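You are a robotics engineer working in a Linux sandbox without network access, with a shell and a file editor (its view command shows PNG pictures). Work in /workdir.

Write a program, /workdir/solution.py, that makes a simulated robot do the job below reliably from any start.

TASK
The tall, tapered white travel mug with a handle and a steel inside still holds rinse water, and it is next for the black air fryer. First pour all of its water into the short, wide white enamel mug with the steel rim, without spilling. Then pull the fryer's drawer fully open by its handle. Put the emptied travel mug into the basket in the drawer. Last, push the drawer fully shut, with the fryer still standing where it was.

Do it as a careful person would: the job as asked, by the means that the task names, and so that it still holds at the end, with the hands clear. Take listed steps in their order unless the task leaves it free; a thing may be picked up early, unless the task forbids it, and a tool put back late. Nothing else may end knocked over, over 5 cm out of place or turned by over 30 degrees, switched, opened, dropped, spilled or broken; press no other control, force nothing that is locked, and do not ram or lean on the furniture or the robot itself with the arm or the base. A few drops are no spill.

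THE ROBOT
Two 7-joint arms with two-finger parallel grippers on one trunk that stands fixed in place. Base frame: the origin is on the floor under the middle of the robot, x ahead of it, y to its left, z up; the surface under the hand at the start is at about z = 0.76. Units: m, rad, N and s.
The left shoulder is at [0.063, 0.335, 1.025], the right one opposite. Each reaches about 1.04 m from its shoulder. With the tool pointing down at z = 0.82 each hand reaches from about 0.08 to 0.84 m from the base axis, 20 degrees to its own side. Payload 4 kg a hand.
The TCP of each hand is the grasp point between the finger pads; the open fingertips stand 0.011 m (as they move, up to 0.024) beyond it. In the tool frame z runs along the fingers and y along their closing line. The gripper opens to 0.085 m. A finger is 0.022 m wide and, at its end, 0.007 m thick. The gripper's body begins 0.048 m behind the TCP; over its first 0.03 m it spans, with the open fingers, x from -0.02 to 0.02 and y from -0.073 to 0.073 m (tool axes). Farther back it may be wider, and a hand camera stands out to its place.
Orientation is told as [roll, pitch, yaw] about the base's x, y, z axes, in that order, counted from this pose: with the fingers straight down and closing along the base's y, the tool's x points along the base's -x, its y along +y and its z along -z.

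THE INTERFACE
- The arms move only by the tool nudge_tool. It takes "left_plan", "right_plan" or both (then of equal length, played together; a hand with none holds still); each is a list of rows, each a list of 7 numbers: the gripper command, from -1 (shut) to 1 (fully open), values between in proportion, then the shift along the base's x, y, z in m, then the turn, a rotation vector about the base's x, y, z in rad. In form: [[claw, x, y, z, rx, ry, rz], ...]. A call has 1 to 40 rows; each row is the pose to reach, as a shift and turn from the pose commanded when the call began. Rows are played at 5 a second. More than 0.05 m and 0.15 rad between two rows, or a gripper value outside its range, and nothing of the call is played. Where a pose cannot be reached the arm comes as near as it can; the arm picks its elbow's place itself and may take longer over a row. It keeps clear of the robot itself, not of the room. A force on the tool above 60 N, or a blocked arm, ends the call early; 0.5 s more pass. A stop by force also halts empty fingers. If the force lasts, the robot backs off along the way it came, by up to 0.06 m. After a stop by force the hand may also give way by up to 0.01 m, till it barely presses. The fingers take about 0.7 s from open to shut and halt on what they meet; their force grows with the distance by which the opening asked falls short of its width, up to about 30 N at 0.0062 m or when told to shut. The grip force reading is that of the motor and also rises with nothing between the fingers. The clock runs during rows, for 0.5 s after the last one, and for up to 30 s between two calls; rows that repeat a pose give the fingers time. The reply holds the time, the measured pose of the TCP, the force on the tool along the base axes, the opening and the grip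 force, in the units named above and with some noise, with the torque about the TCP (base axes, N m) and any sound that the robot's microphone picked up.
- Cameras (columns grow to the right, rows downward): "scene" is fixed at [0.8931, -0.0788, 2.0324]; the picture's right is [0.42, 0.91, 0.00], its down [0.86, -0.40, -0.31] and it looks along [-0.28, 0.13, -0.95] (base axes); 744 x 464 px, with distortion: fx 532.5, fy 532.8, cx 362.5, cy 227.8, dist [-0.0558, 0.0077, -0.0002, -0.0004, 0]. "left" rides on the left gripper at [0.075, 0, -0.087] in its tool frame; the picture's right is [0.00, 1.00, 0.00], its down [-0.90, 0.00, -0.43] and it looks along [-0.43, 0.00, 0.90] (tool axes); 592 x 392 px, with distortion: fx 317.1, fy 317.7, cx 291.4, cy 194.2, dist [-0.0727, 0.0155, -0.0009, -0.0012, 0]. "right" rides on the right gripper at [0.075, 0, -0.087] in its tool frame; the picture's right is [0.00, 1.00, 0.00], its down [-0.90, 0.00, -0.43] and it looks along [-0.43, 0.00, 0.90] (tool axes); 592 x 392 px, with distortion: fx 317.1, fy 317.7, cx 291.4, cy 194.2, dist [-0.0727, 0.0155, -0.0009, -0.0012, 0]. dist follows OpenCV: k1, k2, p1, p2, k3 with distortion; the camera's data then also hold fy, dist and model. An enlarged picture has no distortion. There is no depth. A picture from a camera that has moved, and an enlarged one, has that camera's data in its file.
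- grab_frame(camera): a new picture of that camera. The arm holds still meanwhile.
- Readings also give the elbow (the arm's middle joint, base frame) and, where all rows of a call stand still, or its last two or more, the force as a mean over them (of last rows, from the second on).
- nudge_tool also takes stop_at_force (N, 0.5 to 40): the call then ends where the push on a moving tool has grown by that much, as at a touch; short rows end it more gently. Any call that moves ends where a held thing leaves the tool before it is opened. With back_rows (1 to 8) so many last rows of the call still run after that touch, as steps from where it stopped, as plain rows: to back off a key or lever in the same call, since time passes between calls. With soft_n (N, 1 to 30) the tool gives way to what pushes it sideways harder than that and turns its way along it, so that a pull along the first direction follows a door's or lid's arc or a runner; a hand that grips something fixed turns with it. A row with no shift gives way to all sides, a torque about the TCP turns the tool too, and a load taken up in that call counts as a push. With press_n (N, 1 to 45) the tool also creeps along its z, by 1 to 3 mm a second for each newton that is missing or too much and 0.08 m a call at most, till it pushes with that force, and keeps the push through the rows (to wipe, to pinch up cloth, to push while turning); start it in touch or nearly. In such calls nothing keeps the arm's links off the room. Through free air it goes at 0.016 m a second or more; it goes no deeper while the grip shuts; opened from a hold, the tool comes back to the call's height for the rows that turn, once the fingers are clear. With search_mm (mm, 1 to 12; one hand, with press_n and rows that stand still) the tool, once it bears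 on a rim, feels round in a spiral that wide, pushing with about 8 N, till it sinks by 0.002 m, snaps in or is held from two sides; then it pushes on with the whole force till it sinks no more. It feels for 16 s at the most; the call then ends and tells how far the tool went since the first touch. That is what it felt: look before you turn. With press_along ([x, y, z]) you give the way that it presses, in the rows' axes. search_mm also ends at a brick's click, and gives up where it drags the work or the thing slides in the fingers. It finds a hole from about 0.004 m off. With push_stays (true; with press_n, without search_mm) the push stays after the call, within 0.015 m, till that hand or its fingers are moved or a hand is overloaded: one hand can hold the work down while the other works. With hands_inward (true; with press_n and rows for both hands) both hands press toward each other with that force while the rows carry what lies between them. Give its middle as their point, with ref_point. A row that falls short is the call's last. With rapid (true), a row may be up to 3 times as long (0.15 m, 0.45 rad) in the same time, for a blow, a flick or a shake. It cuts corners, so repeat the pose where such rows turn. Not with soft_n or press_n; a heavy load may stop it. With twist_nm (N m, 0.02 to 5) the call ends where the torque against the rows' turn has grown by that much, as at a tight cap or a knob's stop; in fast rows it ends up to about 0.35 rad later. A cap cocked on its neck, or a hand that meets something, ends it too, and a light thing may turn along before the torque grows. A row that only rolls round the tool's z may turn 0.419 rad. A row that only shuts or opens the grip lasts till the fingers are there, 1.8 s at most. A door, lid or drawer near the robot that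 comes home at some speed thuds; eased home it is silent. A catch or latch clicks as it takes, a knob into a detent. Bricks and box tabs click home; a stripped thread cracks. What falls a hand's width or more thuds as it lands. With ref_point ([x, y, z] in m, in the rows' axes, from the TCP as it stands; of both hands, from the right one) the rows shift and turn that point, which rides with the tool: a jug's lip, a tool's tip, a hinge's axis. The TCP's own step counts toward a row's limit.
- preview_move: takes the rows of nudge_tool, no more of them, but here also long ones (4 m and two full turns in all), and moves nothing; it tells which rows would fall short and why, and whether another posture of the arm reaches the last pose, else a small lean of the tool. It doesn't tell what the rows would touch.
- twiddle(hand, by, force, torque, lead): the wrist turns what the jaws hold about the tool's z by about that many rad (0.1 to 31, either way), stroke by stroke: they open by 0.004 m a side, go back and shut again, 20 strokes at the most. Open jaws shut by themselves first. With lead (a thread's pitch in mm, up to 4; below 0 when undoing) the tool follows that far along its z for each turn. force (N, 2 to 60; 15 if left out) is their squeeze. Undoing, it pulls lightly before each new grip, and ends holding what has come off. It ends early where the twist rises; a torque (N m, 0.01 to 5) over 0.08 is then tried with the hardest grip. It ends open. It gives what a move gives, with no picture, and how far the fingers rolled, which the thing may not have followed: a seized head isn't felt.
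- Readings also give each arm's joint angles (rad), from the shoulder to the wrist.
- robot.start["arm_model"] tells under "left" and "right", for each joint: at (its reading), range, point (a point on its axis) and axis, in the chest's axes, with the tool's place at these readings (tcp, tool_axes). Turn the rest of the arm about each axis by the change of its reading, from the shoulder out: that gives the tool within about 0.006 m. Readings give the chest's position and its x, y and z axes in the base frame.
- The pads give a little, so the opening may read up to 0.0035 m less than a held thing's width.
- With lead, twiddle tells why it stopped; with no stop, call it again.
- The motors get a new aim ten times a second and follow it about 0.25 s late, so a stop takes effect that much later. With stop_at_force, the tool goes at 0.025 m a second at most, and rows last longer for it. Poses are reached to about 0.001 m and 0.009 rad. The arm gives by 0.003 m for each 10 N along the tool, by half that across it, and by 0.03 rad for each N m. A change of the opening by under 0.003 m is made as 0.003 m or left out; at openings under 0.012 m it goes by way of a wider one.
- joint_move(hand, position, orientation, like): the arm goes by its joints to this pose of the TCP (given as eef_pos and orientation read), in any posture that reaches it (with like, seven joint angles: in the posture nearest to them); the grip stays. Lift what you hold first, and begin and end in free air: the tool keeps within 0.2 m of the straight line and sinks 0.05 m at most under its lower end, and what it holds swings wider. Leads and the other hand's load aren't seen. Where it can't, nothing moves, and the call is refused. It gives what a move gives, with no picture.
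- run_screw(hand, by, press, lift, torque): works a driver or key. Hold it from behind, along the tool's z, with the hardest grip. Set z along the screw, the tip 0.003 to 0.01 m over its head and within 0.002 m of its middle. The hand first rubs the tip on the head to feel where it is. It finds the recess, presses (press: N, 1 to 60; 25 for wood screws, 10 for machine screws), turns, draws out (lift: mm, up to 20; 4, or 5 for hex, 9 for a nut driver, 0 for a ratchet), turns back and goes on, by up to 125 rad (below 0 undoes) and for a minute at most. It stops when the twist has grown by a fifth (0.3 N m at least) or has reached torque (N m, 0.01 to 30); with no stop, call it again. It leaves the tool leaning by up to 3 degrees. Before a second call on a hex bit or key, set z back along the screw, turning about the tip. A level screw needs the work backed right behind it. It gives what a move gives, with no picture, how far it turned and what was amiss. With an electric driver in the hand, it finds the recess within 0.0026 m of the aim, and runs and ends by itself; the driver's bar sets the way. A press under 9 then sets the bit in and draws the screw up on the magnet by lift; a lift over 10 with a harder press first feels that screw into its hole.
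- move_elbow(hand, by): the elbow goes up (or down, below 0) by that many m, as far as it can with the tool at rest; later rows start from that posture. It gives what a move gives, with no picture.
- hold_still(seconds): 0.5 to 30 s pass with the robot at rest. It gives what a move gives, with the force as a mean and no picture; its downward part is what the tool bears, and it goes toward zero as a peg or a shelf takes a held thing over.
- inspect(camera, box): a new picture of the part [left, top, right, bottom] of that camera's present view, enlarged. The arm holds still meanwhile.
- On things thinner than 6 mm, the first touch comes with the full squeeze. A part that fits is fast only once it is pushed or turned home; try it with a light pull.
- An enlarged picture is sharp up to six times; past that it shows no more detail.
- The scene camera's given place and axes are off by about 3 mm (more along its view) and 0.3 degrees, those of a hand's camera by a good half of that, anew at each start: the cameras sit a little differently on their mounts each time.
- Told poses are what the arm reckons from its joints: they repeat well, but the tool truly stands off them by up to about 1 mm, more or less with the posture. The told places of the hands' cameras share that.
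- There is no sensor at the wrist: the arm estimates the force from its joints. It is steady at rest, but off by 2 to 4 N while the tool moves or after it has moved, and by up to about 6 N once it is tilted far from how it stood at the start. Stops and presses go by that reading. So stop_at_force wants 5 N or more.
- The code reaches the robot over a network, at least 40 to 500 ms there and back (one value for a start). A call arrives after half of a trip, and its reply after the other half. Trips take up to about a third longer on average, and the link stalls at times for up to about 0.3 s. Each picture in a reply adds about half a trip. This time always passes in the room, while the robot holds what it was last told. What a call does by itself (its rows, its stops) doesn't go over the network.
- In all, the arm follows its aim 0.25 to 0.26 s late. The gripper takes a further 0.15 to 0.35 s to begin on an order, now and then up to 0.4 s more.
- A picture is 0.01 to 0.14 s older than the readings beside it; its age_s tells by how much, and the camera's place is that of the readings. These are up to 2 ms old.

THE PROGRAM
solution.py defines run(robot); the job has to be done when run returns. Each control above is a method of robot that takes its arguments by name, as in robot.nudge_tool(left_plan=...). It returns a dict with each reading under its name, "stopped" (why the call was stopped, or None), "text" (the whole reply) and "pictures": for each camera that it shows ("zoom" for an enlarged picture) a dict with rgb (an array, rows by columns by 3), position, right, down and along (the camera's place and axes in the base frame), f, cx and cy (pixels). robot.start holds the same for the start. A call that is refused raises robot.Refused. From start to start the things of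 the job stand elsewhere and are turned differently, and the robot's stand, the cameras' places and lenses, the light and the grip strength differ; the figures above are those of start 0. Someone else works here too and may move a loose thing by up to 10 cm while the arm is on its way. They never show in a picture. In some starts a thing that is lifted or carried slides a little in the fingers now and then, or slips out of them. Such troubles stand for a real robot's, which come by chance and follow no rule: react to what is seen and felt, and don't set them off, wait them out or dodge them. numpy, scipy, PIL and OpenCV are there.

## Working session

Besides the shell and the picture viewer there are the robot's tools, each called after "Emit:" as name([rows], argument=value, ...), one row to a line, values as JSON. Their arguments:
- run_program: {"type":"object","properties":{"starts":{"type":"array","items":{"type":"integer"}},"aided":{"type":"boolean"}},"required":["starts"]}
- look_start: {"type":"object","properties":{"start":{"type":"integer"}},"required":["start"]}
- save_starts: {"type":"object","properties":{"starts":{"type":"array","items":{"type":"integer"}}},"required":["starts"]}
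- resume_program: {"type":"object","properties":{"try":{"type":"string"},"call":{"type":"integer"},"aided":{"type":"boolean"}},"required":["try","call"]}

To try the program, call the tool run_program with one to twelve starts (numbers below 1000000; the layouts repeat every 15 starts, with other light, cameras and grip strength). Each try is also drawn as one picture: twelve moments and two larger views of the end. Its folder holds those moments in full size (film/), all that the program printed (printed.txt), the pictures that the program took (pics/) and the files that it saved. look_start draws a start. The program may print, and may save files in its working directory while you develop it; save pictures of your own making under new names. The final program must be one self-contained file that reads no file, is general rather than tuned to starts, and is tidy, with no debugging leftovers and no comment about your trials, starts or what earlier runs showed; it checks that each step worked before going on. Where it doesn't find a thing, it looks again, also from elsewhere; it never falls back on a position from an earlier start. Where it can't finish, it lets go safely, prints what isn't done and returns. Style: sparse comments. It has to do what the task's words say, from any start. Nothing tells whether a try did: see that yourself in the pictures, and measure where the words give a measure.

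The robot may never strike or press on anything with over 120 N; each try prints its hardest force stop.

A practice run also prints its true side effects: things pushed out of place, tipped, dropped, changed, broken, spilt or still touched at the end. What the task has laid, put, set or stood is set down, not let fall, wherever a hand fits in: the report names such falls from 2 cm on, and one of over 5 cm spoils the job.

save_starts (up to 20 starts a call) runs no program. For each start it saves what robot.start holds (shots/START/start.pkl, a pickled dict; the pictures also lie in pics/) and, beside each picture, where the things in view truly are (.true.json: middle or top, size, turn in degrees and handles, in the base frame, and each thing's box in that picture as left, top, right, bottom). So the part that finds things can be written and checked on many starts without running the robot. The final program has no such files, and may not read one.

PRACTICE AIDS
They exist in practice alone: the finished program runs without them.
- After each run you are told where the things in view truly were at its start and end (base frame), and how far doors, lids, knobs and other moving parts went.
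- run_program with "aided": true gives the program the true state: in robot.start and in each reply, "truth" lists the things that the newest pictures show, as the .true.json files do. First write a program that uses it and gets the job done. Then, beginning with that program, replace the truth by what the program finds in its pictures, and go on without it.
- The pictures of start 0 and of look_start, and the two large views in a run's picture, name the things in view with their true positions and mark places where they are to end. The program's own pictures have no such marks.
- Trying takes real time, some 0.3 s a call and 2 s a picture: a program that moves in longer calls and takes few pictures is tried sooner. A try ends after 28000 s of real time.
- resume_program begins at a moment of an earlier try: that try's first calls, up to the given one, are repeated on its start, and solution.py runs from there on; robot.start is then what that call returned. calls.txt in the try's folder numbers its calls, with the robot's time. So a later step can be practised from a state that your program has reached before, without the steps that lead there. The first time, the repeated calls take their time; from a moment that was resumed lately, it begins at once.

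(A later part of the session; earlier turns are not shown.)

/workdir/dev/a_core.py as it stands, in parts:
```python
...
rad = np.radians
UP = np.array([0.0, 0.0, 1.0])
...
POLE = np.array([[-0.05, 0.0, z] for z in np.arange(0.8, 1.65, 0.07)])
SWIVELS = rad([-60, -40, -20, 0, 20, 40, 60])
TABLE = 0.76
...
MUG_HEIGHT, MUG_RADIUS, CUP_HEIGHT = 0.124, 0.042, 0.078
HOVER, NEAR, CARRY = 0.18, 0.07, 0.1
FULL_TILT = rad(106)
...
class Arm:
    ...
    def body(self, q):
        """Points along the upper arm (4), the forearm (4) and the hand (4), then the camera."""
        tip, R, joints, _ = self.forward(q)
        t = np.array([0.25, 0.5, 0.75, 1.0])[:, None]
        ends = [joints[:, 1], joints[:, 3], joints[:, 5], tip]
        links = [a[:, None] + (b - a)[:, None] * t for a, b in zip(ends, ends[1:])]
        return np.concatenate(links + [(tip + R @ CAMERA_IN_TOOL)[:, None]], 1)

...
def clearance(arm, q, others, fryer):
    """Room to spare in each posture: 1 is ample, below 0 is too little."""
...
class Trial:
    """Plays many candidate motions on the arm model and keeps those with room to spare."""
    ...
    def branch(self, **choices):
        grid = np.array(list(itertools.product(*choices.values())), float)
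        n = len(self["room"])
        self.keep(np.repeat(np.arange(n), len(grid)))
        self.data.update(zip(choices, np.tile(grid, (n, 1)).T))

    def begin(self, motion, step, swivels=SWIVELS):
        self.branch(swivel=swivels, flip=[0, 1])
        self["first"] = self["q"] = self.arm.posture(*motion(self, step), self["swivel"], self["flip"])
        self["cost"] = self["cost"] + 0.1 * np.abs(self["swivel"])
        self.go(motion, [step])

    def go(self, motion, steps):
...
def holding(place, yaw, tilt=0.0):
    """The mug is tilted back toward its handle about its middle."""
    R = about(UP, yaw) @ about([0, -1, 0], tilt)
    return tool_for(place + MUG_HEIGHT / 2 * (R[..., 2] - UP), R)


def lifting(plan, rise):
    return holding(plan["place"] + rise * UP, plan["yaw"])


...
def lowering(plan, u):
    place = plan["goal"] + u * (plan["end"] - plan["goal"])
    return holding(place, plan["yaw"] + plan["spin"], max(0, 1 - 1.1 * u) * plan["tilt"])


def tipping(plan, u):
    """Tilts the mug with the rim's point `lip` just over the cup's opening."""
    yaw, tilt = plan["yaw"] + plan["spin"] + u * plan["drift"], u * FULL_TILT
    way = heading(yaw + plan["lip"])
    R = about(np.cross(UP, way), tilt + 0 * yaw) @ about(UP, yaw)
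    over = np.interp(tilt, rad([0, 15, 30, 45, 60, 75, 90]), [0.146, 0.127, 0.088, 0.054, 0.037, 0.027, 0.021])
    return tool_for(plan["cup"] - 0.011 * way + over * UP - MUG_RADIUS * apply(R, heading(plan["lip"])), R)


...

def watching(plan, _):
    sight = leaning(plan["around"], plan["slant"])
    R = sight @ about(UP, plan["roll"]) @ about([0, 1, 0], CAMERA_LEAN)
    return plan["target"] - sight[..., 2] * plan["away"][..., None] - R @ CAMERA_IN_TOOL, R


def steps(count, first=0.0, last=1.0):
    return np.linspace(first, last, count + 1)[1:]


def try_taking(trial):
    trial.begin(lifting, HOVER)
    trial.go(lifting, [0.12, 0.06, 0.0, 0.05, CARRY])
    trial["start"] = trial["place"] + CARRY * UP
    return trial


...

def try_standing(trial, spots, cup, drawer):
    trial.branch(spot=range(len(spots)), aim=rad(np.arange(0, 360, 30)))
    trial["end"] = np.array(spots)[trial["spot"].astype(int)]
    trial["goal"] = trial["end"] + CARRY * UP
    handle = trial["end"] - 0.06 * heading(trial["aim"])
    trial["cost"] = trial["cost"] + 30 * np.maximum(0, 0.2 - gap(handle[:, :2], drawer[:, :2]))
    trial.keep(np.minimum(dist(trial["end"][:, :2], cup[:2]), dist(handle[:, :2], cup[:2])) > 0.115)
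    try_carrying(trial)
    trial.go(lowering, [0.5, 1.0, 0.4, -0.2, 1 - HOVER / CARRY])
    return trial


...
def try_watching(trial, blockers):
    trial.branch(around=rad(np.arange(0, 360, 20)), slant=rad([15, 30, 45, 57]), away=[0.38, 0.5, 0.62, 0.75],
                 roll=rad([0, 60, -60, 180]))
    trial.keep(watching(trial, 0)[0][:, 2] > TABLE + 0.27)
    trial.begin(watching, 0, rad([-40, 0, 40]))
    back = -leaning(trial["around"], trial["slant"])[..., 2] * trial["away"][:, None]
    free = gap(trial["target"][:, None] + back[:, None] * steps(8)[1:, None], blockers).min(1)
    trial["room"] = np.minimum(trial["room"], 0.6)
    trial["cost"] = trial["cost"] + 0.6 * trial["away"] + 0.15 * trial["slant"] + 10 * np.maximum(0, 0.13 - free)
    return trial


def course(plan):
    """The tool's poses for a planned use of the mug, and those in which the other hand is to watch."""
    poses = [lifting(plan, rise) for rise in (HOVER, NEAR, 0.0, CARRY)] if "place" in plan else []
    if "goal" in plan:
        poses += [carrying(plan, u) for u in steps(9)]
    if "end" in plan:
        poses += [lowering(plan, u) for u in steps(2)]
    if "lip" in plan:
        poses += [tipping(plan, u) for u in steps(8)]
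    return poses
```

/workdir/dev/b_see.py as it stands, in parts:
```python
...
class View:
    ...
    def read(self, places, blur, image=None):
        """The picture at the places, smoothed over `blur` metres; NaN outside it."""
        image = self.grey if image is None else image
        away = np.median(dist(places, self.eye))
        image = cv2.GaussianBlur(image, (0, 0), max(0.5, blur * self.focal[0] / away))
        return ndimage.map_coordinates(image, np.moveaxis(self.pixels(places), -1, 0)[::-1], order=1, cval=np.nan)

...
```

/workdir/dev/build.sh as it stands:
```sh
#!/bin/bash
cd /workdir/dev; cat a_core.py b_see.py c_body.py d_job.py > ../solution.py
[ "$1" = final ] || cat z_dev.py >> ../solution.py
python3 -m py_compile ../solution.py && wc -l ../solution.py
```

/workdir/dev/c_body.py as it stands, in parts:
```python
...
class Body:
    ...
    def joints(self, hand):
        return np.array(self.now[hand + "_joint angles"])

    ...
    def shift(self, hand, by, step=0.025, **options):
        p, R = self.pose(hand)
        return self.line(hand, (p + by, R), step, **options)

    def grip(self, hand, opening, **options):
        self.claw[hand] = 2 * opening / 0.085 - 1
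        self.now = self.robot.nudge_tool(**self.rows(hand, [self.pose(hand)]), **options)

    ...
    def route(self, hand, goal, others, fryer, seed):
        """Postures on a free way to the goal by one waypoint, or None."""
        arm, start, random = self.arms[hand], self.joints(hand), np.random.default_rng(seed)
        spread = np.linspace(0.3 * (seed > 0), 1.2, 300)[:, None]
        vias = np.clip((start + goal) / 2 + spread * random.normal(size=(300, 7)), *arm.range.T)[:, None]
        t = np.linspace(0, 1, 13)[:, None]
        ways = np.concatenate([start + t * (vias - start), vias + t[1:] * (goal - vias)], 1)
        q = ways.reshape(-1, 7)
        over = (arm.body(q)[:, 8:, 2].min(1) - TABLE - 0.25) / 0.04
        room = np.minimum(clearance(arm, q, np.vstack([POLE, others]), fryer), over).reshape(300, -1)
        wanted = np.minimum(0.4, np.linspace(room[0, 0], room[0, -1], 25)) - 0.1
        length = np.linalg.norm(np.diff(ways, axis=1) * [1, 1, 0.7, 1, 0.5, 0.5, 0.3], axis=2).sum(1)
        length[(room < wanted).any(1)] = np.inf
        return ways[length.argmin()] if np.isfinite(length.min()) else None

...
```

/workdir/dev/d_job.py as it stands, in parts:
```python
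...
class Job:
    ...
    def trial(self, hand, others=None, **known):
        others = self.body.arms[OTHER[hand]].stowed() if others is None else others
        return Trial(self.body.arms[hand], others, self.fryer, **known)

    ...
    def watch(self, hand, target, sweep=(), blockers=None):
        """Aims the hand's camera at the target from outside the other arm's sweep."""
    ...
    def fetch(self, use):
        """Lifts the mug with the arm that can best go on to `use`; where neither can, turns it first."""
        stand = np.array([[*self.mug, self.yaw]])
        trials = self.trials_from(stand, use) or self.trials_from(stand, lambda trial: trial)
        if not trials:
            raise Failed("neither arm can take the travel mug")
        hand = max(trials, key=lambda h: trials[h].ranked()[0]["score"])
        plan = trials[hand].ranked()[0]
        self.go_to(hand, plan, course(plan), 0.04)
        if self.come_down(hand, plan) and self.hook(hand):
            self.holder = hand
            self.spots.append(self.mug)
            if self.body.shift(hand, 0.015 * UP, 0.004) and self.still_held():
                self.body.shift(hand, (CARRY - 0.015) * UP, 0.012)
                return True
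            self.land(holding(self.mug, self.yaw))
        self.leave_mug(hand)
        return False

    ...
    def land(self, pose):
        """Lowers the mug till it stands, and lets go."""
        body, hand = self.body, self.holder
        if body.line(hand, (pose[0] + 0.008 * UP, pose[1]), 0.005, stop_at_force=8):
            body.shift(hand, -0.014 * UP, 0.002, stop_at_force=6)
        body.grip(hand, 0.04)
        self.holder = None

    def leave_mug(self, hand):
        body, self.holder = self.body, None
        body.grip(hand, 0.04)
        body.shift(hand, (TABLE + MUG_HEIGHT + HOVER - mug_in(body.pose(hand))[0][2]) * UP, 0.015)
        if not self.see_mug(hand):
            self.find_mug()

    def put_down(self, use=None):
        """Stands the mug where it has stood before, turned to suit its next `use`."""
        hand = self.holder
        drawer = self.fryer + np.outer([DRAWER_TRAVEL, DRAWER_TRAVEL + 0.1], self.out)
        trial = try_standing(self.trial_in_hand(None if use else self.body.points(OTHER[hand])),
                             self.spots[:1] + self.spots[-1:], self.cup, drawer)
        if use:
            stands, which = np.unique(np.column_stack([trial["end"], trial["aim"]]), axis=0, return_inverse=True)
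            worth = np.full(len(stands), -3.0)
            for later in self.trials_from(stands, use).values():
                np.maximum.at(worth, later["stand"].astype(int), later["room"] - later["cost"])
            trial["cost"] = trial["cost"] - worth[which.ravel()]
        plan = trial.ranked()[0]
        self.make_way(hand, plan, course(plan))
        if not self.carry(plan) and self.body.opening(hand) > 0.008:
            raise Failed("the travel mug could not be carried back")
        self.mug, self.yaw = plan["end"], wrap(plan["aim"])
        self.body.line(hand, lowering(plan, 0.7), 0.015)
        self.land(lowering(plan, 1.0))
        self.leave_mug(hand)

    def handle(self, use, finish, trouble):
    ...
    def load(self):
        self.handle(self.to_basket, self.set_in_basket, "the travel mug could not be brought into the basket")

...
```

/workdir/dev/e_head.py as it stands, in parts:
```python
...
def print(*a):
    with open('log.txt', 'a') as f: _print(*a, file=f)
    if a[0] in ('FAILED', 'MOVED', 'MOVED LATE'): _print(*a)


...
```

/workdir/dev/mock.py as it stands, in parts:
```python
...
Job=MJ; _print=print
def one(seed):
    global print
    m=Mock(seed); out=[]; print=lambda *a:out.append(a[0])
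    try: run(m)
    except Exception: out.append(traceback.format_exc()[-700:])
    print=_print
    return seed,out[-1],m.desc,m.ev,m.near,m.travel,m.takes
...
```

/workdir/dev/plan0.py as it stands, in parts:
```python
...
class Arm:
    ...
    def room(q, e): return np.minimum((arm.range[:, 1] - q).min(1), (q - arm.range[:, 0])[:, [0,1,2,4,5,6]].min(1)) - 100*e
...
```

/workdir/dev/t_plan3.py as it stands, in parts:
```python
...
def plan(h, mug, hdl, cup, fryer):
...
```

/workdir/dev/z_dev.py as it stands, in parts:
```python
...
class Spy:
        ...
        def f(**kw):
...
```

```bash
cd /workdir/dev && cat z_dev.py sm.py mock.py
```

```text
import time as _time
def log(*a):
    with open('log.txt', 'a') as f: print(*a, file=f)
def _fmt(x):
    if isinstance(x, dict): return '{' + ' '.join(f'{k}={_fmt(v)}' for k, v in x.items()) + '}'
    if isinstance(x, (tuple, list)): return '(' + ' '.join(_fmt(v) for v in x) + ')'
    if isinstance(x, np.ndarray): return str(np.round(x, 4).tolist()) if x.size < 8 else '..'
    if isinstance(x, (float, np.floating)): return '%.3f' % x
    return str(x)[:30]

class Spy:
    def __init__(s, robot): s.r = robot; s.start = robot.start; s.Refused = robot.Refused; s.n = 0
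    def __getattr__(s, name):
        def f(**kw):
            s.n += 1
            try: x = getattr(s.r, name)(**kw)
            except s.Refused as e:
                log('  #', s.n, name, 'REFUSED', e); raise
            if 'clock' in x:
                h = kw.get('hand') or ('left' if 'left_plan' in kw else 'right')
                extra = [l for l in x['text'].split('\n') if not l.startswith(('left_', 'right_', 'chest', 'clock', 'left joints', 'right joints'))]
                log('  #', s.n, x['clock'], name[:5], h, x[h+'_eef_pos'], 'F', x[h+'_ft_force'], 'w', x[h+'_gripper_width'], x['stopped'] or '', extra or '')
            elif name == 'preview_move': log('  #', s.n, x)
            else:
                t = {t['name']: t for t in x.get('truth') or []}; o = []
                for k, off, up in (('travel mug', .0175, .062), ('enamel mug', .0145, .039)):
                    if k in t: a = t[k]; o.append((k[0], np.array(a['centre']) - off*heading(rad(a['yaw'])) + up*UP, float(wrap(rad(a['yaw']) + np.pi)), a['tilt']))
                log('  #', s.n, name[:4], kw['camera'], _fmt(o) if o and name != 'inspect' else '')
            return x
        return f

def _trace(f, name, post=None):
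    def g(*a, **k):
        t0 = _time.process_time()
        if post is None: log('>', name, *[x for x in a[1:] if isinstance(x, str)])
        try: r = f(*a, **k)
        except Failed as e: log('<', name, 'FAILED', e); raise
        log('<', name, post(r, *a) if post else _fmt(r), '%.1fs' % (_time.process_time() - t0)); return r
    return g
fit_rim = _trace(fit_rim, 'fit', lambda r, *a: _fmt(r))
find_button = _trace(find_button, 'button', lambda r, *a: _fmt(r))
fryer_axis = _trace(fryer_axis, 'axis', lambda r, *a: '%.1f %.2f' % (np.degrees(bearing(r[0])), r[1]))
water_tint = _trace(water_tint, 'tint', lambda r, *a: _fmt(r))
handle_scores = _trace(handle_scores, 'handle', lambda r, v, m, y: '%.3f %.2f/%.2f' % (y[r.argmax()], r.max(), r[np.abs(wrap(y - y[r.argmax()])) > .4].max()))
Trial.ranked = _trace(Trial.ranked, 'plan', lambda r, *a: _fmt({k: (round(float(np.degrees(v))) if k in ('spin', 'lip', 'drift', 'aim', 'swivel', 'around', 'slant', 'roll') else float(v)) for k, v in r[0].items() if np.ndim(v) == 0}))
for _n in 'watch take come_down hook put_down survey pour tip_out open_drawer load shut_drawer let_go find'.split():
    setattr(Job, _n, _trace(getattr(Job, _n), _n))
Body.route = _trace(Body.route, 'route', lambda r, *a: 'none' if r is None else 'len %.2f direct %.2f' % (np.abs(np.diff(r, axis=0)).max(1).sum(), np.abs(r[0]-r[-1]).max()))
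_sits = Job.mug_sits
def _s(self, hand):
    r = _sits(self, hand)
    if self.holder: water_tint(self.body.last, *mug_in(self.body.pose(hand)))
    return r
Job.mug_sits = _s
_view = Body.view
def _v(self, c): self.last = _view(self, c); return self.last
Body.view = _v
_run = run
def run(robot): _run(Spy(robot))
import sys,glob,re,numpy as np
for d in sorted(glob.glob('/workdir/runs/%s_start*'%sys.argv[1]),key=lambda s:int(s.split('start')[1])):
    L=open(d+'/log.txt').read().split('\n'); T='\n'.join(L)
    tint=' '.join('%d'%round(1000*float(x)) for x in re.findall(r'< tint (\S+)',T))
    takes=''.join(h[0].upper() for h in re.findall(r'> take (\w+)',T))+':'+''.join(x[0] for x in re.findall(r'< take (\w+)',T))
    hooks=[]; 
    for m in re.finditer(r'> hook.*?< hook',T,re.S): hooks.append('/'.join('%d'%round(1e4*float(w)) for w in re.findall(r' w (\S+)',m.group(0)) if float(w)<.025))
    tips=re.findall(r'> tip_out.*?< tip_out \w+',T,re.S)
    sh=[' '.join(s[:4] for c,s in re.findall(r'(place=\[[^\]]*0\.838\]) beyond=\S+ share=(\S+)',t))+' '+t.split()[-1][0] for t in tips]
    pl=re.findall(r'room=(\S+) cost=\S+ aim=(\S+) turns=\S+ tilt=\S+ spin=(\S+) lip=(\S+) drift=(\S+)',T)
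    od=re.search(r'> open_drawer.*',T,re.S); F=0
    if od: F=max([np.linalg.norm(eval(f)) for f in re.findall(r'right \[.*?\] F (\[.*?\]) w 0.03',od.group(0))] or [0])
    print(d.split('start')[1],takes,'hook',hooks,'tint',tint,'cup',sh,'plan',[' '.join(p) for p in pl],'F%.0f'%F,'watch',T.count('> watch'),'ref',T.count('REFUSED'),'none',T.count('route none'),'short',T.count('out of reach'), [l for l in L if 'FAILED' in l][:2] or '')
import sys, pickle, time, traceback
for f in ('a_core','b_see','c_body','d_job'): exec(open(f'/workdir/dev/{f}.py').read())
S=[pickle.load(open(f'/workdir/shots/{i}/start.pkl','rb')) for i in range(15)]
class Refused(Exception): pass
class Mock:
    Refused=Refused
    def __init__(s,seed):
        r=s.rng=np.random.default_rng(seed); st=S[seed%15]; s.start=st; s.ev=[]
        s.arms={h:Arm(m,np.array(st['chest position'])) for h,m in st['arm_model'].items()}
        s.q={h:np.array(st[h+'_joint angles']) for h in OTHER}; s.w=dict.fromkeys(OTHER,.085)
        s.off=o=np.array([r.choice([0,-.05]),r.choice([0,-.05,-.1]),0])
        while True:
            s.mug=o+[r.uniform(.31,.6),r.uniform(-.12,.28),.884]; s.cup=o+[r.uniform(.29,.5),r.uniform(-.36,-.03),.838]
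            if dist(s.mug[:2],s.cup[:2])>.15: break
        s.yaw=r.uniform(-np.pi,np.pi); s.out=heading(rad(-113.4)); s.button=o+[.820,.131,.953]; s.slide=0
        s.holder=None; s.drawer=False; s.water=True; s.moves=[r.choice(['mug1','mug2','mug2','cup','cup',''])]; s.takes=0; s.near=9; s.travel=0; s.desc=(s.mug.round(2)[:2].tolist(),round(np.degrees(s.yaw)),s.cup.round(2)[:2].tolist(),o[:2].tolist(),str(s.moves[0]))
    def tool(s,h): return [x[0] for x in s.arms[h].forward(s.q[h][None])[:2]]
    def reply(s,text=''):
        d=dict(stopped=None,text=text)
        for h in OTHER:
            p,R=s.tool(h); d[h+'_eef_pos']=p; d[h+'_orientation']=Rotation.from_matrix(R@TOOL_DOWN).as_euler('xyz'); d[h+'_joint angles']=s.q[h]; d[h+'_gripper_width']=s.w[h]
        return d
    def shove(s,P,other):
        for _ in range(100):
            N=P+s.rng.uniform(.04,.1)*heading(s.rng.uniform(0,7))
            if dist(N[:2],other[:2])>.12 and N[0]>.285+s.off[0] and dist(N[:2],(s.button-.159*s.out+s.slide*s.out)[:2])>.2: return N
        return P
    def tick(s,h):
        b={k:s.arms[k].body(s.q[k][None])[0] for k in OTHER}; s.near=min(s.near,gap(b['left'],b['right']).min())
        p,R=s.tool(h)
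        if s.holder==h:
            s.mug,M=mug_in((p,R)); s.yaw=bearing(M[:,0])
            if M[2,2]<-.2:
                if dist(s.mug[:2],s.cup[:2])>.06: s.ev.append('SPILL')
                s.water=False
            if 'cup' in s.moves and dist(s.mug[:2],s.cup[:2])<.1: s.moves=[]; s.cup=s.shove(s.cup,s.home); s.ev.append('cup->%s'%s.cup.round(2)[:2])
        elif not s.holder and dist(p,s.mug)<.09 and ('mug1' if s.water else 'mug2') in s.moves and s.takes==(0 if s.water else 1) and s.armed:
            s.moves=[]; s.mug=s.shove(s.mug,s.cup); s.yaw+=s.rng.uniform(-.3,.3); s.ev.append('mug->%s'%s.mug.round(2)[:2])
        if dist(p,s.mug)>.2: s.armed=True
        if s.drawer and h=='right': s.slide=(p-s.button)@s.out-.036
    armed=False
    def nudge_tool(s,stop_at_force=None,soft_n=None,**kw):
        (k,rows),=kw.items(); h=k[:-5]; p0,R0=s.tool(h); text=''
        for row in rows:
            p=p0+row[1:4]; R=Rotation.from_rotvec(row[4:]).as_matrix()@R0
            if s.drawer and h=='right': p=p-max(0,(p-s.button)@s.out-.036-.235)*s.out
            q,miss=s.arms[h].follow(s.q[h][None],p,R,5); s.q[h]=q[0]; s.tick(h)
            if miss[0]>.004: text='out of reach'; s.ev.append('short'); break
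        w=(row[0]+1)/2*.085; p,R=s.tool(h)
        if w<.001 and s.w[h]>.001:
            if dist(mug_in((p,R))[0],s.mug)<.01 and not s.holder: s.holder=h; w=.0128; s.takes+=1; s.home=s.mug; s.armed=False
            elif s.holder==h: w=.0128
            elif dist(p,s.button+(.036+s.slide)*s.out-.052*UP)<.01: s.drawer=True; w=.035
        elif w>.02:
            if s.holder==h: s.holder=None; s.mug=np.append(s.mug[:2],.884 if s.mug[2]<.9 else .932); s.armed=False
            if h=='right': s.drawer=False
        s.w[h]=w; return s.reply(text)
    def joint_move(s,hand,position,orientation,like):
        a=s.q[hand]; s.travel+=np.abs(like-a).max()
        for t in steps(4): s.q[hand]=a+(like-a)*t; s.tick(hand)
        return s.reply()
    def preview_move(s,**kw): return dict(text='')
    def hold_still(s,seconds): return s.reply()
    def share(s,cam,P):
        if cam=='scene': eye=np.array(s.start['pictures']['scene']['position']); ok=True
        else: p,R=s.tool(cam); eye=p+R@CAMERA_IN_TOOL
        rim=P+.042*heading(np.arange(24)*np.pi/12)
        if cam!='scene':
            l=(rim-eye)@(R@about([0,1,0],-CAMERA_LEAN)); ok=(np.abs(l[:,1])<.9*l[:,2])&(l[:,0]<.6*l[:,2])&(-l[:,0]<.55*l[:,2])
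        B=[np.vstack([s.arms[h].column,s.arms[h].body(s.q[h][None])[0]]) for h in OTHER if h!=cam]
        if s.holder: B.append(s.mug-np.outer([0,.04,.08],mug_in(s.tool(s.holder))[1][:,2]))
        return (ok&(gap(rim[:,None]+(eye-rim)[:,None]*np.linspace(.02,1,50)[:,None],np.vstack(B)).min(1)>.05)).mean()
class MJ(Job):
    def see_mug(s,cam):
        m=s.body.robot
        if m.share(cam,m.mug)<.75: return False
        s.mug,s.yaw=m.mug.copy(),wrap(m.yaw); return True
    def cup_seen_by(s,cam):
        m=s.body.robot
        if m.share(cam,m.cup)<(.35 if s.cup is not None and dist(s.cup,m.cup)<.015 else .75): m.ev.append('nocup') if m.holder and cam=='scene' else 0; return None
        return m.cup.copy()
    def see_fryer(s,cam):
        m=s.body.robot; s.button,s.out=m.button,m.out; s.fryer=m.button+BUTTON_TO_BASKET*m.out; return True
    def mug_sits(s,h): return dist(mug_in(s.body.pose(h))[0],s.body.robot.mug)<.01
    def holds_water(s): return s.body.robot.water
Body.view=lambda s,c:s.robot
find_button=lambda m:m.button+m.slide*m.out
ring_guesses=lambda m,z,size:[m.mug if size==MUG_RIM else m.cup]
Job=MJ; _print=print
def one(seed):
    global print
    m=Mock(seed); out=[]; print=lambda *a:out.append(a[0])
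    try: run(m)
    except Exception: out.append(traceback.format_exc()[-700:])
    print=_print
    return seed,out[-1],m.desc,m.ev,m.near,m.travel,m.takes
if __name__=='__main__':
    from multiprocessing import Pool
    a,b=int(sys.argv[1]),int(sys.argv[2]); R=Pool(2).map(one,range(a,b),1); bad=0
    for seed,o,d,ev,near,tr,tk in R:
        if o!='Done.' or 'SPILL' in ev or near<.13: bad+=1; print(seed,o[9:].split(',')[0][-600:],d,list(dict.fromkeys(ev)),'near %.2f'%near)
    print('bad',bad,'of',len(R),'travel %.1f'%np.mean([r[5] for r in R]),'nocup',sum('nocup' in r[3] for r in R),'short',sum('short' in r[3] for r in R),'takes>2',sum(r[6]>2 for r in R))
```

```bash
cd /workdir/dev && python3 - <<'EOF'
import re
a=open('a_core.py').read()
a=a.replace('''def lifting(plan, rise):
    return holding(plan["place"] + rise * UP, plan["yaw"])
''','''def lifting(plan, rise):
    return holding(plan["place"] + np.multiply.outer(rise, UP), plan["yaw"])
''')
a=a.replace('''    trial.begin(lifting, HOVER)
    trial.go(lifting, [0.12, 0.06, 0.0, 0.05, CARRY])
''','''    trial.branch(hover=[HOVER, LOW_HOVER])
    trial["cost"] = trial["cost"] + 5 * (HOVER - trial["hover"])
    trial.begin(lambda plan, _: lifting(plan, plan["hover"]))
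    trial.go(lifting, [LOW_HOVER, 0.06, 0.0, 0.05, CARRY])
''')
a=a.replace('HOVER, NEAR, CARRY = 0.18, 0.07, 0.1','HOVER, LOW_HOVER, NEAR, CARRY = 0.18, 0.12, 0.07, 0.1')
a=a.replace('def begin(self, motion, step, swivels=SWIVELS):','def begin(self, motion, step=None, swivels=SWIVELS):')
a=a.replace('trial.begin(watching, 0, rad([-40, 0, 40]))','trial.begin(watching, swivels=rad([-40, 0, 40]))')
a=a.replace('watching(trial, 0)[0]','watching(trial)[0]').replace('def watching(plan, _):','def watching(plan, _=None):')
a=a.replace('''    """The tool's poses for a planned use of the mug, and those in which the other hand is to watch."""
    poses = [lifting(plan, rise) for rise in (HOVER, NEAR, 0.0, CARRY)] if "place" in plan else []''','''    """The tool's poses for a planned use of the mug."""
    poses = [lifting(plan, rise) for rise in (plan["hover"], NEAR, 0.0, CARRY)] if "place" in plan else []''')
open('a_core.py','w').write(a)
c=open('c_body.py').read()
c=c.replace('''        room = np.minimum(clearance(arm, q, np.vstack([POLE, others]), fryer), over).reshape(300, -1)
        wanted = np.minimum(0.4, np.linspace(room[0, 0], room[0, -1], 25)) - 0.1
''','''        room = np.stack([clearance(arm, q, np.vstack([POLE, others]), fryer), over], 1).reshape(300, -1, 2)
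        wanted = np.minimum(0.4, np.linspace(room[0, 0], room[0, -1], 25)) - 0.1
''').replace("length[(room < wanted).any(1)] = np.inf","length[(room < wanted).any((1, 2))] = np.inf")
open('c_body.py','w').write(c)
d=open('d_job.py').read()
d=d.replace('''            self.land(holding(self.mug, self.yaw))
        self.leave_mug(hand)
        return False''','''            self.land(holding(self.mug, self.yaw))
        self.leave_mug(hand, plan["hover"])
        return False''')
d=d.replace('''    def leave_mug(self, hand):
        body, self.holder = self.body, None
        body.grip(hand, 0.04)
        body.shift(hand, (TABLE + MUG_HEIGHT + HOVER - ''','''    def leave_mug(self, hand, hover=HOVER):
        body, self.holder = self.body, None
        body.grip(hand, 0.04)
        body.shift(hand, (TABLE + MUG_HEIGHT + hover - ''')
open('d_job.py','w').write(d)
z=open('z_dev.py').read()
z=z.replace("'watch take come_down hook put_down survey pour tip_out open_drawer load shut_drawer let_go find'","'watch fetch come_down hook put_down survey pour tip_out open_drawer load shut_drawer let_go find take_drawer leave_drawer set_in_basket'")
open('z_dev.py','w').write(z)
s=open('sm.py').read()
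s=s.replace(r"'> take (\w+)'",r"'> come_down (\w+)'").replace(r"'< take (\w+)'",r"'< fetch (\w+)'")
open('sm.py','w').write(s)
EOF
export OMP_NUM_THREADS=1; time python3 mock.py 0 200
```

```text
116 the arm has no room for the motion. Not done: pouring out the water ([0.56, 0.26], 35, [0.49, -0.19], [0.0, 0.0], 'mug2') [] near 0.18
154 neither arm can take the travel mug. Not done: pouring out the water ([0.5, -0.09], -152, [0.33, -0.11], [0.0, -0.05], 'mug1') ['mug->[ 0.59 -0.09]'] near 0.26
bad 2 of 200 travel 11.9 nocup 14 short 0 takes>2 5
real	6m24.904s
user	12m33.822s
sys	0m8.674s
```

```bash
cd /workdir/dev && export OMP_NUM_THREADS=1; cat > t_m.py <<'EOF'
import sys, traceback
import mock
orig=mock.Trial.keep
def keep(self,which):
    try: orig(self,which)
    except mock.Failed:
        print([f.name for f in traceback.extract_stack()][-7:-1]); raise
mock.Trial.keep=keep
o=mock.Job.put_down
def pd(self,use=None):
    print('put_down',self.holder,self.body.joints(self.holder).round(2),self.spots,self.cup); return o(self,use)
mock.Job.put_down=pd
mock.print=print
print(mock.one(int(sys.argv[1])))
EOF
python3 t_m.py 116
python3 - <<'EOF'
import json,glob,numpy as np
for i in range(15):
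    t=json.load(open(glob.glob(f'/workdir/shots/{i}/pics/*scene*.true.json')[0]))
    t=t if isinstance(t,list) else t.get('things',t)
    d={x['name']:x for x in t}
    print(i,[(k[:6],np.round(d[k]['centre'][:2],2).tolist(),d[k]['yaw']) for k in ('travel mug','enamel mug') if k in d])
EOF
```

```text
put_down right [-0.28  0.61 -0.45  1.42  0.1   1.24  1.95] [array([0.56430741, 0.26287126, 0.884     ]), array([0.56430741, 0.26287126, 0.884     ])] [ 0.48968002 -0.192464    0.838     ]
['run', 'pour', 'pd', 'put_down', 'try_standing', 'go']
put_down right [-0.28  0.61 -0.45  1.42  0.1   1.24  1.95] [array([0.56430741, 0.26287126, 0.884     ]), array([0.56430741, 0.26287126, 0.884     ])] [ 0.48968002 -0.192464    0.838     ]
['run', 'let_go', 'pd', 'put_down', 'try_standing', 'go']
(116, 'Stopped: the arm has no room for the motion. Not done: pouring out the water, opening the drawer, putting the mug in the basket, shutting the drawer.', ([0.56, 0.26], 35, [0.49, -0.19], [0.0, 0.0], 'mug2'), [], np.float64(0.1752995513176081), np.float64(4.304057155881939), 1)
0 [('travel', [0.37, 0.18], 158.0), ('enamel', [0.34, -0.29], -171.0)]
1 [('travel', [0.32, 0.07], -139.0), ('enamel', [0.41, -0.1], -7.0)]
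2 [('travel', [0.29, 0.15], 53.0), ('enamel', [0.32, -0.14], 66.0)]
3 [('travel', [0.47, 0.18], -92.0), ('enamel', [0.24, -0.13], 101.0)]
4 [('travel', [0.34, 0.01], 84.0), ('enamel', [0.37, -0.15], -167.0)]
5 [('travel', [0.32, 0.0], -85.0), ('enamel', [0.42, -0.37], -95.0)]
6 [('travel', [0.47, 0.12], 129.0), ('enamel', [0.29, -0.28], 9.0)]
7 [('travel', [0.35, -0.1], -63.0), ('enamel', [0.29, -0.36], -162.0)]
8 [('travel', [0.42, 0.13], 28.0), ('enamel', [0.27, -0.24], 153.0)]
9 [('travel', [0.57, 0.1], 150.0), ('enamel', [0.33, -0.18], -133.0)]
10 [('travel', [0.52, 0.17], -63.0), ('enamel', [0.27, -0.13], 170.0)]
11 [('travel', [0.3, 0.22], 53.0), ('enamel', [0.32, -0.04], 69.0)]
12 [('travel', [0.4, -0.02], 110.0), ('enamel', [0.4, -0.22], 160.0)]
13 [('travel', [0.42, -0.06], 126.0), ('enamel', [0.27, -0.39], -64.0)]
14 [('travel', [0.32, -0.11], -176.0), ('enamel', [0.45, -0.27], -112.0)]
```

```bash
cd /workdir/dev && python3 - <<'EOF'
a=open('a_core.py').read()
a=a.replace('''def tipping(plan, u):''','''def leaving(plan, u):
    return holding(plan["end"] + np.multiply.outer(u * plan["hover"], UP), plan["yaw"] + plan["spin"])


def tipping(plan, u):''')
a=a.replace('''def try_taking(trial):
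    trial.branch(hover=[HOVER, LOW_HOVER])
    trial["cost"] = trial["cost"] + 5 * (HOVER - trial["hover"])
''','''def choose_hover(trial):
    trial.branch(hover=[HOVER, LOW_HOVER])
    trial["cost"] = trial["cost"] + 5 * (HOVER - trial["hover"])


def try_taking(trial):
    choose_hover(trial)
''')
a=a.replace('''def try_standing(trial, spots, cup, drawer):
    trial.branch(spot=range(len(spots)), aim=rad(np.arange(0, 360, 30)))''','''def try_standing(trial, spots, yaw, cup, drawer):
    trial.branch(spot=range(len(spots)), aim=yaw + rad(np.arange(0, 360, 30)))''')
a=a.replace('''    trial.go(lowering, [0.5, 1.0, 0.4, -0.2, 1 - HOVER / CARRY])
''','''    trial.go(lowering, steps(2))
    choose_hover(trial)
    trial.go(leaving, steps(3))
''')
open('a_core.py','w').write(a)
d=open('d_job.py').read()
d=d.replace("self.spots[:1] + self.spots[-1:], self.cup, drawer)","self.spots[:1] + self.spots[-1:], self.yaw, self.cup, drawer)")
d=d.replace('''        self.land(lowering(plan, 1.0))
        self.leave_mug(hand)
''','''        self.land(lowering(plan, 1.0))
        self.leave_mug(hand, plan["hover"])
''')
open('d_job.py','w').write(d)
EOF
export OMP_NUM_THREADS=1; python3 t_m.py 116; ./build.sh
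```

```text
put_down right [-0.28  0.61 -0.45  1.42  0.1   1.24  1.95] [array([0.56430741, 0.26287126, 0.884     ]), array([0.56430741, 0.26287126, 0.884     ])] [ 0.48968002 -0.192464    0.838     ]
['pd', 'put_down', 'trials_from', 'to_basket', 'try_loading', 'go']
['handle', 'fetch', 'trials_from', 'to_basket', 'try_loading', 'go']
['handle', 'fetch', 'trials_from', 'try_taking', 'begin', 'go']
(116, 'Done.', ([0.56, 0.26], 35, [0.49, -0.19], [0.0, 0.0], 'mug2'), ['mug->[0.52 0.32]'], np.float64(0.1752995513176081), np.float64(10.738730308391155), 2)
1113 ../solution.py
```

Emit:
run_program(starts=[8,9,10,11], aided=true)

```text
start 8: the program ran to its end; ended at 219 s after 153 calls; force stops 0; side effects: none; picture: runs/018_start8/film.png
truly, at the start (base frame, m): travel mug middle [0.423, 0.128, 0.822], turned 28.0 degrees; enamel mug middle [0.269, -0.244, 0.799], turned 153.0 degrees; air fryer drawer middle [0.803, 0.156, 0.864], slid to 0.0 (shut 0.0, open 0.235)
truly, at the end (base frame, m): travel mug middle [0.479, 0.011, 0.792], turned -34.0 degrees; enamel mug middle [0.269, -0.244, 0.799], turned 153.0 degrees; air fryer drawer middle [0.709, -0.059, 0.864], slid to 0.235 (shut 0.0, open 0.235); air fryer basket top [0.74, 0.012, 0.807], turned -114.0 degrees; air fryer timer dial middle [0.797, 0.141, 1.045], turned to 0.0 degrees (shut 0.0, open 300.0); air fryer temperature dial middle [0.819, 0.189, 1.066], turned to 0.0 degrees (shut 0.0, open 240.0); basket catch middle [0.696, -0.089, 0.941], slid to -0.0 (shut 0.0, open 0.012); button guard middle [0.675, -0.136, 0.956], slid to 0.0 (shut 0.0, open 0.022); basket release button middle [0.676, -0.134, 0.95], slid to -0.0 (shut 0.0, open 0.005); fryer basket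 middle [0.74, 0.012, 0.866], turned -114.0 degrees; air fryer middle [0.836, 0.23, 0.912], turned -114.0 degrees; tumbler lid middle [0.592, -0.012, 0.768], turned -70.0 degrees; transfer sheet box middle [0.704, 0.391, 0.783], turned 43.0 degrees; tape drum middle [0.647, 0.5, 0.825], turned to -0.0 degrees (shut 0.0, open 360.0); narrow heat tape roll middle [0.645, 0.502, 0.824], turned 43.0 degrees; green silicone wrap middle [0.766, -0.101, 0.762], its own corners [[0.83, -0.201, 0.766], [0.814, 0.008, 0.766], [0.702, -0.001, 0.766], [0.719, -0.21, 0.766]], 100% lying open
truly, parts that move: air fryer drawer slides from 0 (shut) to 235 (open) mm: 0 at the start, 0 to 235 on the way, 235 at the end; air fryer timer dial turns from 0 (shut) to 300 (open) degrees: 0 at the start, 0 to 0 on the way, 0 at the end; button guard slides from 0 (shut) to 22 (open) mm: 0 at the start, 0 to 0 on the way, 0 at the end; basket release button slides from 0 (shut) to 5 (open) mm: -0 at the start, -0 to -0 on the way, -0 at the end; air fryer temperature dial turns from 0 (shut) to 240 (open) degrees: 0 at the start, 0 to 0 on the way, 0 at the end; green silicone wrap hasp turns from 0 (shut) to -80 (open) degrees: 128 at the start, 128 to 128 on the way, 128 at the end; tape drum turns from 0 (shut) to 360 (open) degrees: -0 at the start, -0 to -0 on the way, -0 at the end; teal silicone wrap hasp turns from 0 (shut) to -80 (open) degrees: 124 at the start, 124 to 124 on the way, 124 at the end
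Stopped: the travel mug was not found. Not done: putting the mug in the basket, shutting the drawer.

start 9: the program ran to its end; ended at 211 s after 115 calls; force stops 0; side effects: none; picture: runs/018_start9/film.png
truly, at the start (base frame, m): travel mug middle [0.566, 0.102, 0.822], turned 150.0 degrees; enamel mug middle [0.331, -0.185, 0.799], turned -133.0 degrees; air fryer drawer middle [0.803, 0.106, 0.864], slid to 0.0 (shut 0.0, open 0.235)
truly, at the end (base frame, m): travel mug middle [0.833, 0.175, 0.87], turned -137.0 degrees; enamel mug middle [0.331, -0.185, 0.799], turned -133.0 degrees; air fryer drawer middle [0.803, 0.106, 0.864], slid to 0.0001 (shut 0.0, open 0.235); button guard middle [0.77, 0.029, 0.956], slid to 0.0 (shut 0.0, open 0.022); basket release button middle [0.771, 0.031, 0.95], slid to -0.0 (shut 0.0, open 0.005); green silicone wrap middle [0.766, -0.151, 0.762], its own corners [[0.83, -0.251, 0.766], [0.814, -0.042, 0.766], [0.702, -0.051, 0.766], [0.718, -0.26, 0.766]], 100% lying open; air fryer timer dial middle [0.797, 0.091, 1.045], turned to 0.0 degrees (shut 0.0, open 300.0); green silicone wrap hasp middle [0.757, -0.041, 0.774], turned to 128.3 degrees (shut 0.0, open -80.0); green silicone wrap hook bar middle [0.775, -0.266, 0.764], turned 95.0 degrees; tumbler lid middle [0.592, -0.062, 0.768], turned -70.0 degrees; green silicone wrap latch bar middle [0.757, -0.039, 0.764], turned 95.0 degrees; heat tape piece middle [0.839, -0.23, 0.76], turned -42.0 degrees; teal silicone wrap hasp middle [0.873, -0.187, 0.775], turned to 124.0 degrees (shut 0.0, open -80.0); teal silicone wrap latch bar middle [0.873, -0.188, 0.765], turned -89.0 degrees; teal silicone wrap middle [0.871, -0.077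, 0.763], its own corners [[0.809, 0.026, 0.766], [0.813, -0.182, 0.768], [0.932, -0.179, 0.766], [0.928, 0.028, 0.766]], 100% lying open; air fryer temperature dial middle [0.819, 0.139, 1.066], turned to 0.0 degrees (shut 0.0, open 240.0)
truly, parts that move: air fryer drawer slides from 0 (shut) to 235 (open) mm: 0 at the start, 0 to 235 on the way, 0.1 at the end; air fryer timer dial turns from 0 (shut) to 300 (open) degrees: 0 at the start, 0 to 0 on the way, 0 at the end; button guard slides from 0 (shut) to 22 (open) mm: 0 at the start, 0 to 0 on the way, 0 at the end; basket release button slides from 0 (shut) to 5 (open) mm: -0 at the start, -0 to -0 on the way, -0 at the end; air fryer temperature dial turns from 0 (shut) to 240 (open) degrees: 0 at the start, 0 to 0 on the way, 0 at the end; green silicone wrap hasp turns from 0 (shut) to -80 (open) degrees: 128 at the start, 128 to 128.3 on the way, 128.3 at the end; tape drum turns from 0 (shut) to 360 (open) degrees: -0 at the start, -0 to -0 on the way, -0 at the end; plotter hood turns from 0 (shut) to 105 (open) degrees: -0 at the start, -0 to -0 on the way, -0 at the end
Done.

start 10: the program ran to its end; ended at 252 s after 170 calls; force stops 0; side effects: none; picture: runs/018_start10/film.png
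truly, at the start (base frame, m): travel mug middle [0.519, 0.166, 0.822], turned -63.0 degrees; enamel mug middle [0.272, -0.133, 0.799], turned 170.0 degrees; air fryer drawer middle [0.803, 0.156, 0.864], slid to 0.0 (shut 0.0, open 0.235)
truly, at the end (base frame, m): travel mug middle [0.618, 0.134, 0.792], turned -50.0 degrees; enamel mug middle [0.272, -0.133, 0.799], turned 170.0 degrees; air fryer drawer middle [0.71, -0.059, 0.864], slid to 0.235 (shut 0.0, open 0.235); air fryer basket top [0.741, 0.012, 0.807], turned -113.0 degrees; air fryer timer dial middle [0.797, 0.142, 1.045], turned to 0.0 degrees (shut 0.0, open 300.0); air fryer temperature dial middle [0.819, 0.189, 1.066], turned to 0.0 degrees (shut 0.0, open 240.0); basket catch middle [0.697, -0.089, 0.941], slid to -0.0 (shut 0.0, open 0.012); button guard middle [0.677, -0.136, 0.956], slid to 0.0 (shut 0.0, open 0.022); basket release button middle [0.677, -0.135, 0.95], slid to -0.0 (shut 0.0, open 0.005); fryer basket middle [0.741, 0.012, 0.866], turned -113.0 degrees; air fryer middle [0.836, 0.23, 0.912], turned -113.0 degrees; tumbler lid middle [0.592, -0.012, 0.768], turned -70.0 degrees; transfer sheet box middle [0.704, 0.391, 0.783], turned 43.0 degrees; tape drum middle [0.647, 0.5, 0.825], turned to -0.0 degrees (shut 0.0, open 360.0); narrow heat tape roll middle [0.645, 0.502, 0.824], turned 43.0 degrees; green silicone wrap middle [0.766, -0.101, 0.762], its own corners [[0.83, -0.201, 0.766], [0.814, 0.008, 0.766], [0.702, -0.001, 0.766], [0.719, -0.21, 0.766]], 100% lying open
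truly, parts that move: air fryer drawer slides from 0 (shut) to 235 (open) mm: 0 at the start, 0 to 235 on the way, 235 at the end; air fryer temperature dial turns from 0 (shut) to 240 (open) degrees: 0 at the start, 0 to 0 on the way, 0 at the end; air fryer timer dial turns from 0 (shut) to 300 (open) degrees: 0 at the start, 0 to 0 on the way, 0 at the end; button guard slides from 0 (shut) to 22 (open) mm: 0 at the start, 0 to 0 on the way, 0 at the end; basket release button slides from 0 (shut) to 5 (open) mm: -0 at the start, -0 to -0 on the way, -0 at the end; green silicone wrap hasp turns from 0 (shut) to -80 (open) degrees: 128 at the start, 128 to 128 on the way, 128 at the end; tape drum turns from 0 (shut) to 360 (open) degrees: -0 at the start, -0 to -0 on the way, -0 at the end; teal silicone wrap hasp turns from 0 (shut) to -80 (open) degrees: 124 at the start, 124 to 124 on the way, 124 at the end
Stopped: the travel mug was not found. Not done: putting the mug in the basket, shutting the drawer.

start 11: the program ran to its end; ended at 91 s after 78 calls; force stops 0; side effects: none; picture: runs/018_start11/film.png
truly, at the start (base frame, m): travel mug middle [0.305, 0.22, 0.822], turned 53.0 degrees; enamel mug middle [0.316, -0.043, 0.799], turned 69.0 degrees; air fryer drawer middle [0.853, 0.156, 0.864], slid to 0.0 (shut 0.0, open 0.235)
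truly, at the end (base frame, m): travel mug middle [0.305, 0.22, 0.822], turned 53.0 degrees; enamel mug middle [0.316, -0.043, 0.799], turned 69.0 degrees; air fryer drawer middle [0.853, 0.156, 0.864], slid to 0.0 (shut 0.0, open 0.235); tumbler transfer paper middle [0.416, -0.701, 0.836], its own corners [[0.43, -0.733, 0.76], [0.452, -0.701, 0.763], [0.455, -0.706, 0.913], [0.429, -0.733, 0.909]], 3% lying open; steel tumbler middle [0.411, -0.698, 0.826], turned -82.0 degrees; butcher paper sheet middle [0.64, -0.316, 0.76], its own corners [[0.622, -0.167, 0.76], [0.52, -0.407, 0.761], [0.658, -0.465, 0.761], [0.76, -0.226, 0.76]], 100% lying open
truly, parts that move: air fryer drawer slides from 0 (shut) to 235 (open) mm: 0 at the start, 0 to 0 on the way, 0 at the end
Stopped: the travel mug could not be emptied. Not done: pouring out the water, opening the drawer, putting the mug in the basket, shutting the drawer.
```

```bash
cd /workdir && python3 dev/sm.py 018; sed -n '/> load/,$p' runs/018_start8/log.txt | cut -c1-220 | head -60
```

```text
8 LL:TT hook ['156/129', '156/129'] tint 59 59 55 10 12 11 cup ['0.90 0.91 T'] plan ['0.447 200 -9 -30 -40'] F7 watch 14 ref 0 none 0 short 0 ['< find FAILED the travel mug was not found', '< load FAILED the travel mug was not found']
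9 RR:TT hook ['128', '128'] tint 52 52 51 3 4 3 9 cup ['0.75 0.91 T'] plan ['0.719 120 150 0 0'] F7 watch 3 ref 0 none 0 short 0 
10 LR:TT hook ['156/127', '125'] tint 36 33 55 10 9 cup ['0.79 0.95 T'] plan ['0.804 80 -37 0 0'] F7 watch 15 ref 0 none 0 short 0 ['< find FAILED the travel mug was not found', '< load FAILED the travel mug was not found']
11 LLLLLL:FFFFFF hook [] tint  cup [] plan [] F0 watch 6 ref 0 none 0 short 0 ['< pour FAILED the travel mug could not be emptied']
> load
> fetch
< plan {room=1.000 cost=0.074 stand=0.000 yaw=-2.635 hover=0.180 swivel=0 flip=0.000 aim=-45 turns=0.000 tilt=0.349 spin=106 score=0.926} 0.0s
< plan {room=1.000 cost=0.074 stand=0.000 yaw=-2.635 hover=0.180 swivel=0 flip=0.000 aim=-45 turns=0.000 tilt=0.349 spin=106 score=0.926} 0.0s
  # 71 133.8 nudge left [0.4591, 0.1475, 1.0269] F [-0.2, 0.7, 0.5] w 0.0405  
< route len 0.96 direct 0.96 0.1s
  # 72 136.2 joint left [0.4976, 0.1745, 1.0368] F [-0.7, 1.1, 0.1] w 0.0405  
  # 73 138.1 joint left [0.4619, 0.1492, 1.0268] F [1.6, 1.0, -0.2] w 0.0405  
> come_down left
  # 74 grab left ((t [0.4107, 0.1215, 0.884] -2.635 0) (e [0.2819, -0.2506, 0.838] -0.471 0))
  # 75 insp left 
< fit {place=[0.4122, 0.1222, 0.884] beyond=0.001 share=1.000 shine=0.474} 0.0s
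< handle -2.635 0.93/0.14 0.0s
  # 76 143.7 nudge left [0.4617, 0.15, 0.9174] F [0.0, -0.1, 1.5] w 0.0405  
  # 77 grab left ((t [0.4107, 0.1215, 0.884] -2.635 0) (e [0.2819, -0.2506, 0.838] -0.471 0))
  # 78 insp left 
< fit {place=[0.4122, 0.1225, 0.884] beyond=0.002 share=1.000 shine=0.618} 0.0s
< handle -2.618 0.91/0.11 0.0s
  # 79 148.0 nudge left [0.4623, 0.1508, 0.8467] F [0.9, 0.3, 0.5] w 0.0405  
  # 80 grab left ((t [0.4107, 0.1215, 0.884] -2.635 0) (e [0.2819, -0.2506, 0.838] -0.471 0))
< fit {place=[0.4125, 0.1232, 0.8838] beyond=0.001 share=0.658 shine=0.547} 0.0s
< come_down True 0.4s
> hook left
  # 81 149.8 nudge left [0.4623, 0.1508, 0.8472] F [1.0, 0.0, 1.1] w 0.0156  
  # 82 151.1 nudge left [0.4623, 0.1508, 0.8472] F [0.8, -0.2, 0.7] w 0.0303  
  # 83 151.9 nudge left [0.46, 0.1493, 0.8469] F [0.2, 0.8, 0.2] w 0.0303  
  # 84 153.2 nudge left [0.4601, 0.1492, 0.8469] F [-0.2, -0.1, 0.3] w 0.0129  
< hook True 0.0s
  # 85 154.7 nudge left [0.4601, 0.1489, 0.862] F [1.0, 0.3, -2.4] w 0.0129  
  # 86 grab left ((t [0.4117, 0.1215, 0.899] -2.635 0) (e [0.2819, -0.2506, 0.838] -0.471 0))
< fit {place=[0.4133, 0.1234, 0.8989] beyond=0.002 share=0.667 shine=0.568} 0.0s
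< tint 0.012 0.0s
  # 87 157.3 nudge left [0.4602, 0.1494, 0.9473] F [1.4, -0.3, -3.4] w 0.0129  
< fetch True 0.5s
  # 88 grab left ((t [0.4117, 0.1215, 0.984] -2.635 0) (e [0.2819, -0.2506, 0.838] -0.471 0))
< fit {place=[0.4134, 0.1235, 0.9842] beyond=0.002 share=0.683 shine=0.592} 0.0s
< tint 0.011 0.0s
< plan {yaw=-2.637 room=1.000 cost=0.074 aim=-45 turns=0.000 tilt=0.349 spin=106 score=0.926} 0.0s
  # 89 159.1 nudge left [0.4826, 0.1567, 1.026] F [-0.7, 0.6, -1.0] w 0.0 stopped in row 5 (left hand): the held thing left the tool; the commanded pose is now the measured one ['heard: thud', 'stopped in row 5 (left han
  # 90 160.7 nudge left [0.4826, 0.1564, 1.0263] F [-1.0, 0.8, -0.5] w 0.0401  
  # 91 161.6 nudge left [0.4828, 0.1564, 1.0163] F [-0.8, 1.4, 1.4] w 0.0401  
  # 92 grab left ((t [0.4645, 0.0208, 0.854] 2.548 82) (e [0.2819, -0.2506, 0.838] -0.471 0))
  # 93 insp left 
< fit {place=[0.454, 0.0355, 0.884] beyond=-0.013 share=0.383 shine=-0.264} 0.0s
  # 94 insp left 
< fit {place=[0.5418, 0.1022, 0.884] beyond=-0.017 share=0.308 shine=-0.164} 0.0s
  # 95 insp left 
< fit {place=[0.5663, 0.2229, 0.884] beyond=0.024 share=0.325 shine=-0.116} 0.0s
  # 96 insp left 
< fit None 0.0s
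> find the travel mug
  # 97 grab left ((t [0.4645, 0.0208, 0.854] 2.548 82) (e [0.2819, -0.2506, 0.838] -0.471 0))
  # 98 insp left 
< fit {place=[0.4547, 0.0329, 0.884] beyond=-0.004 share=0.417 shine=-0.148} 0.0s
  # 99 insp left 
< fit {place=[0.5473, 0.1019, 0.884] beyond=-0.012 share=0.225 shine=-0.160} 0.0s
  # 100 insp left 
< fit {place=[0.5754, 0.2355, 0.884] beyond=0.020 share=0.300 shine=-0.084} 0.0s
  # 101 insp left 
< fit None 0.0s
```

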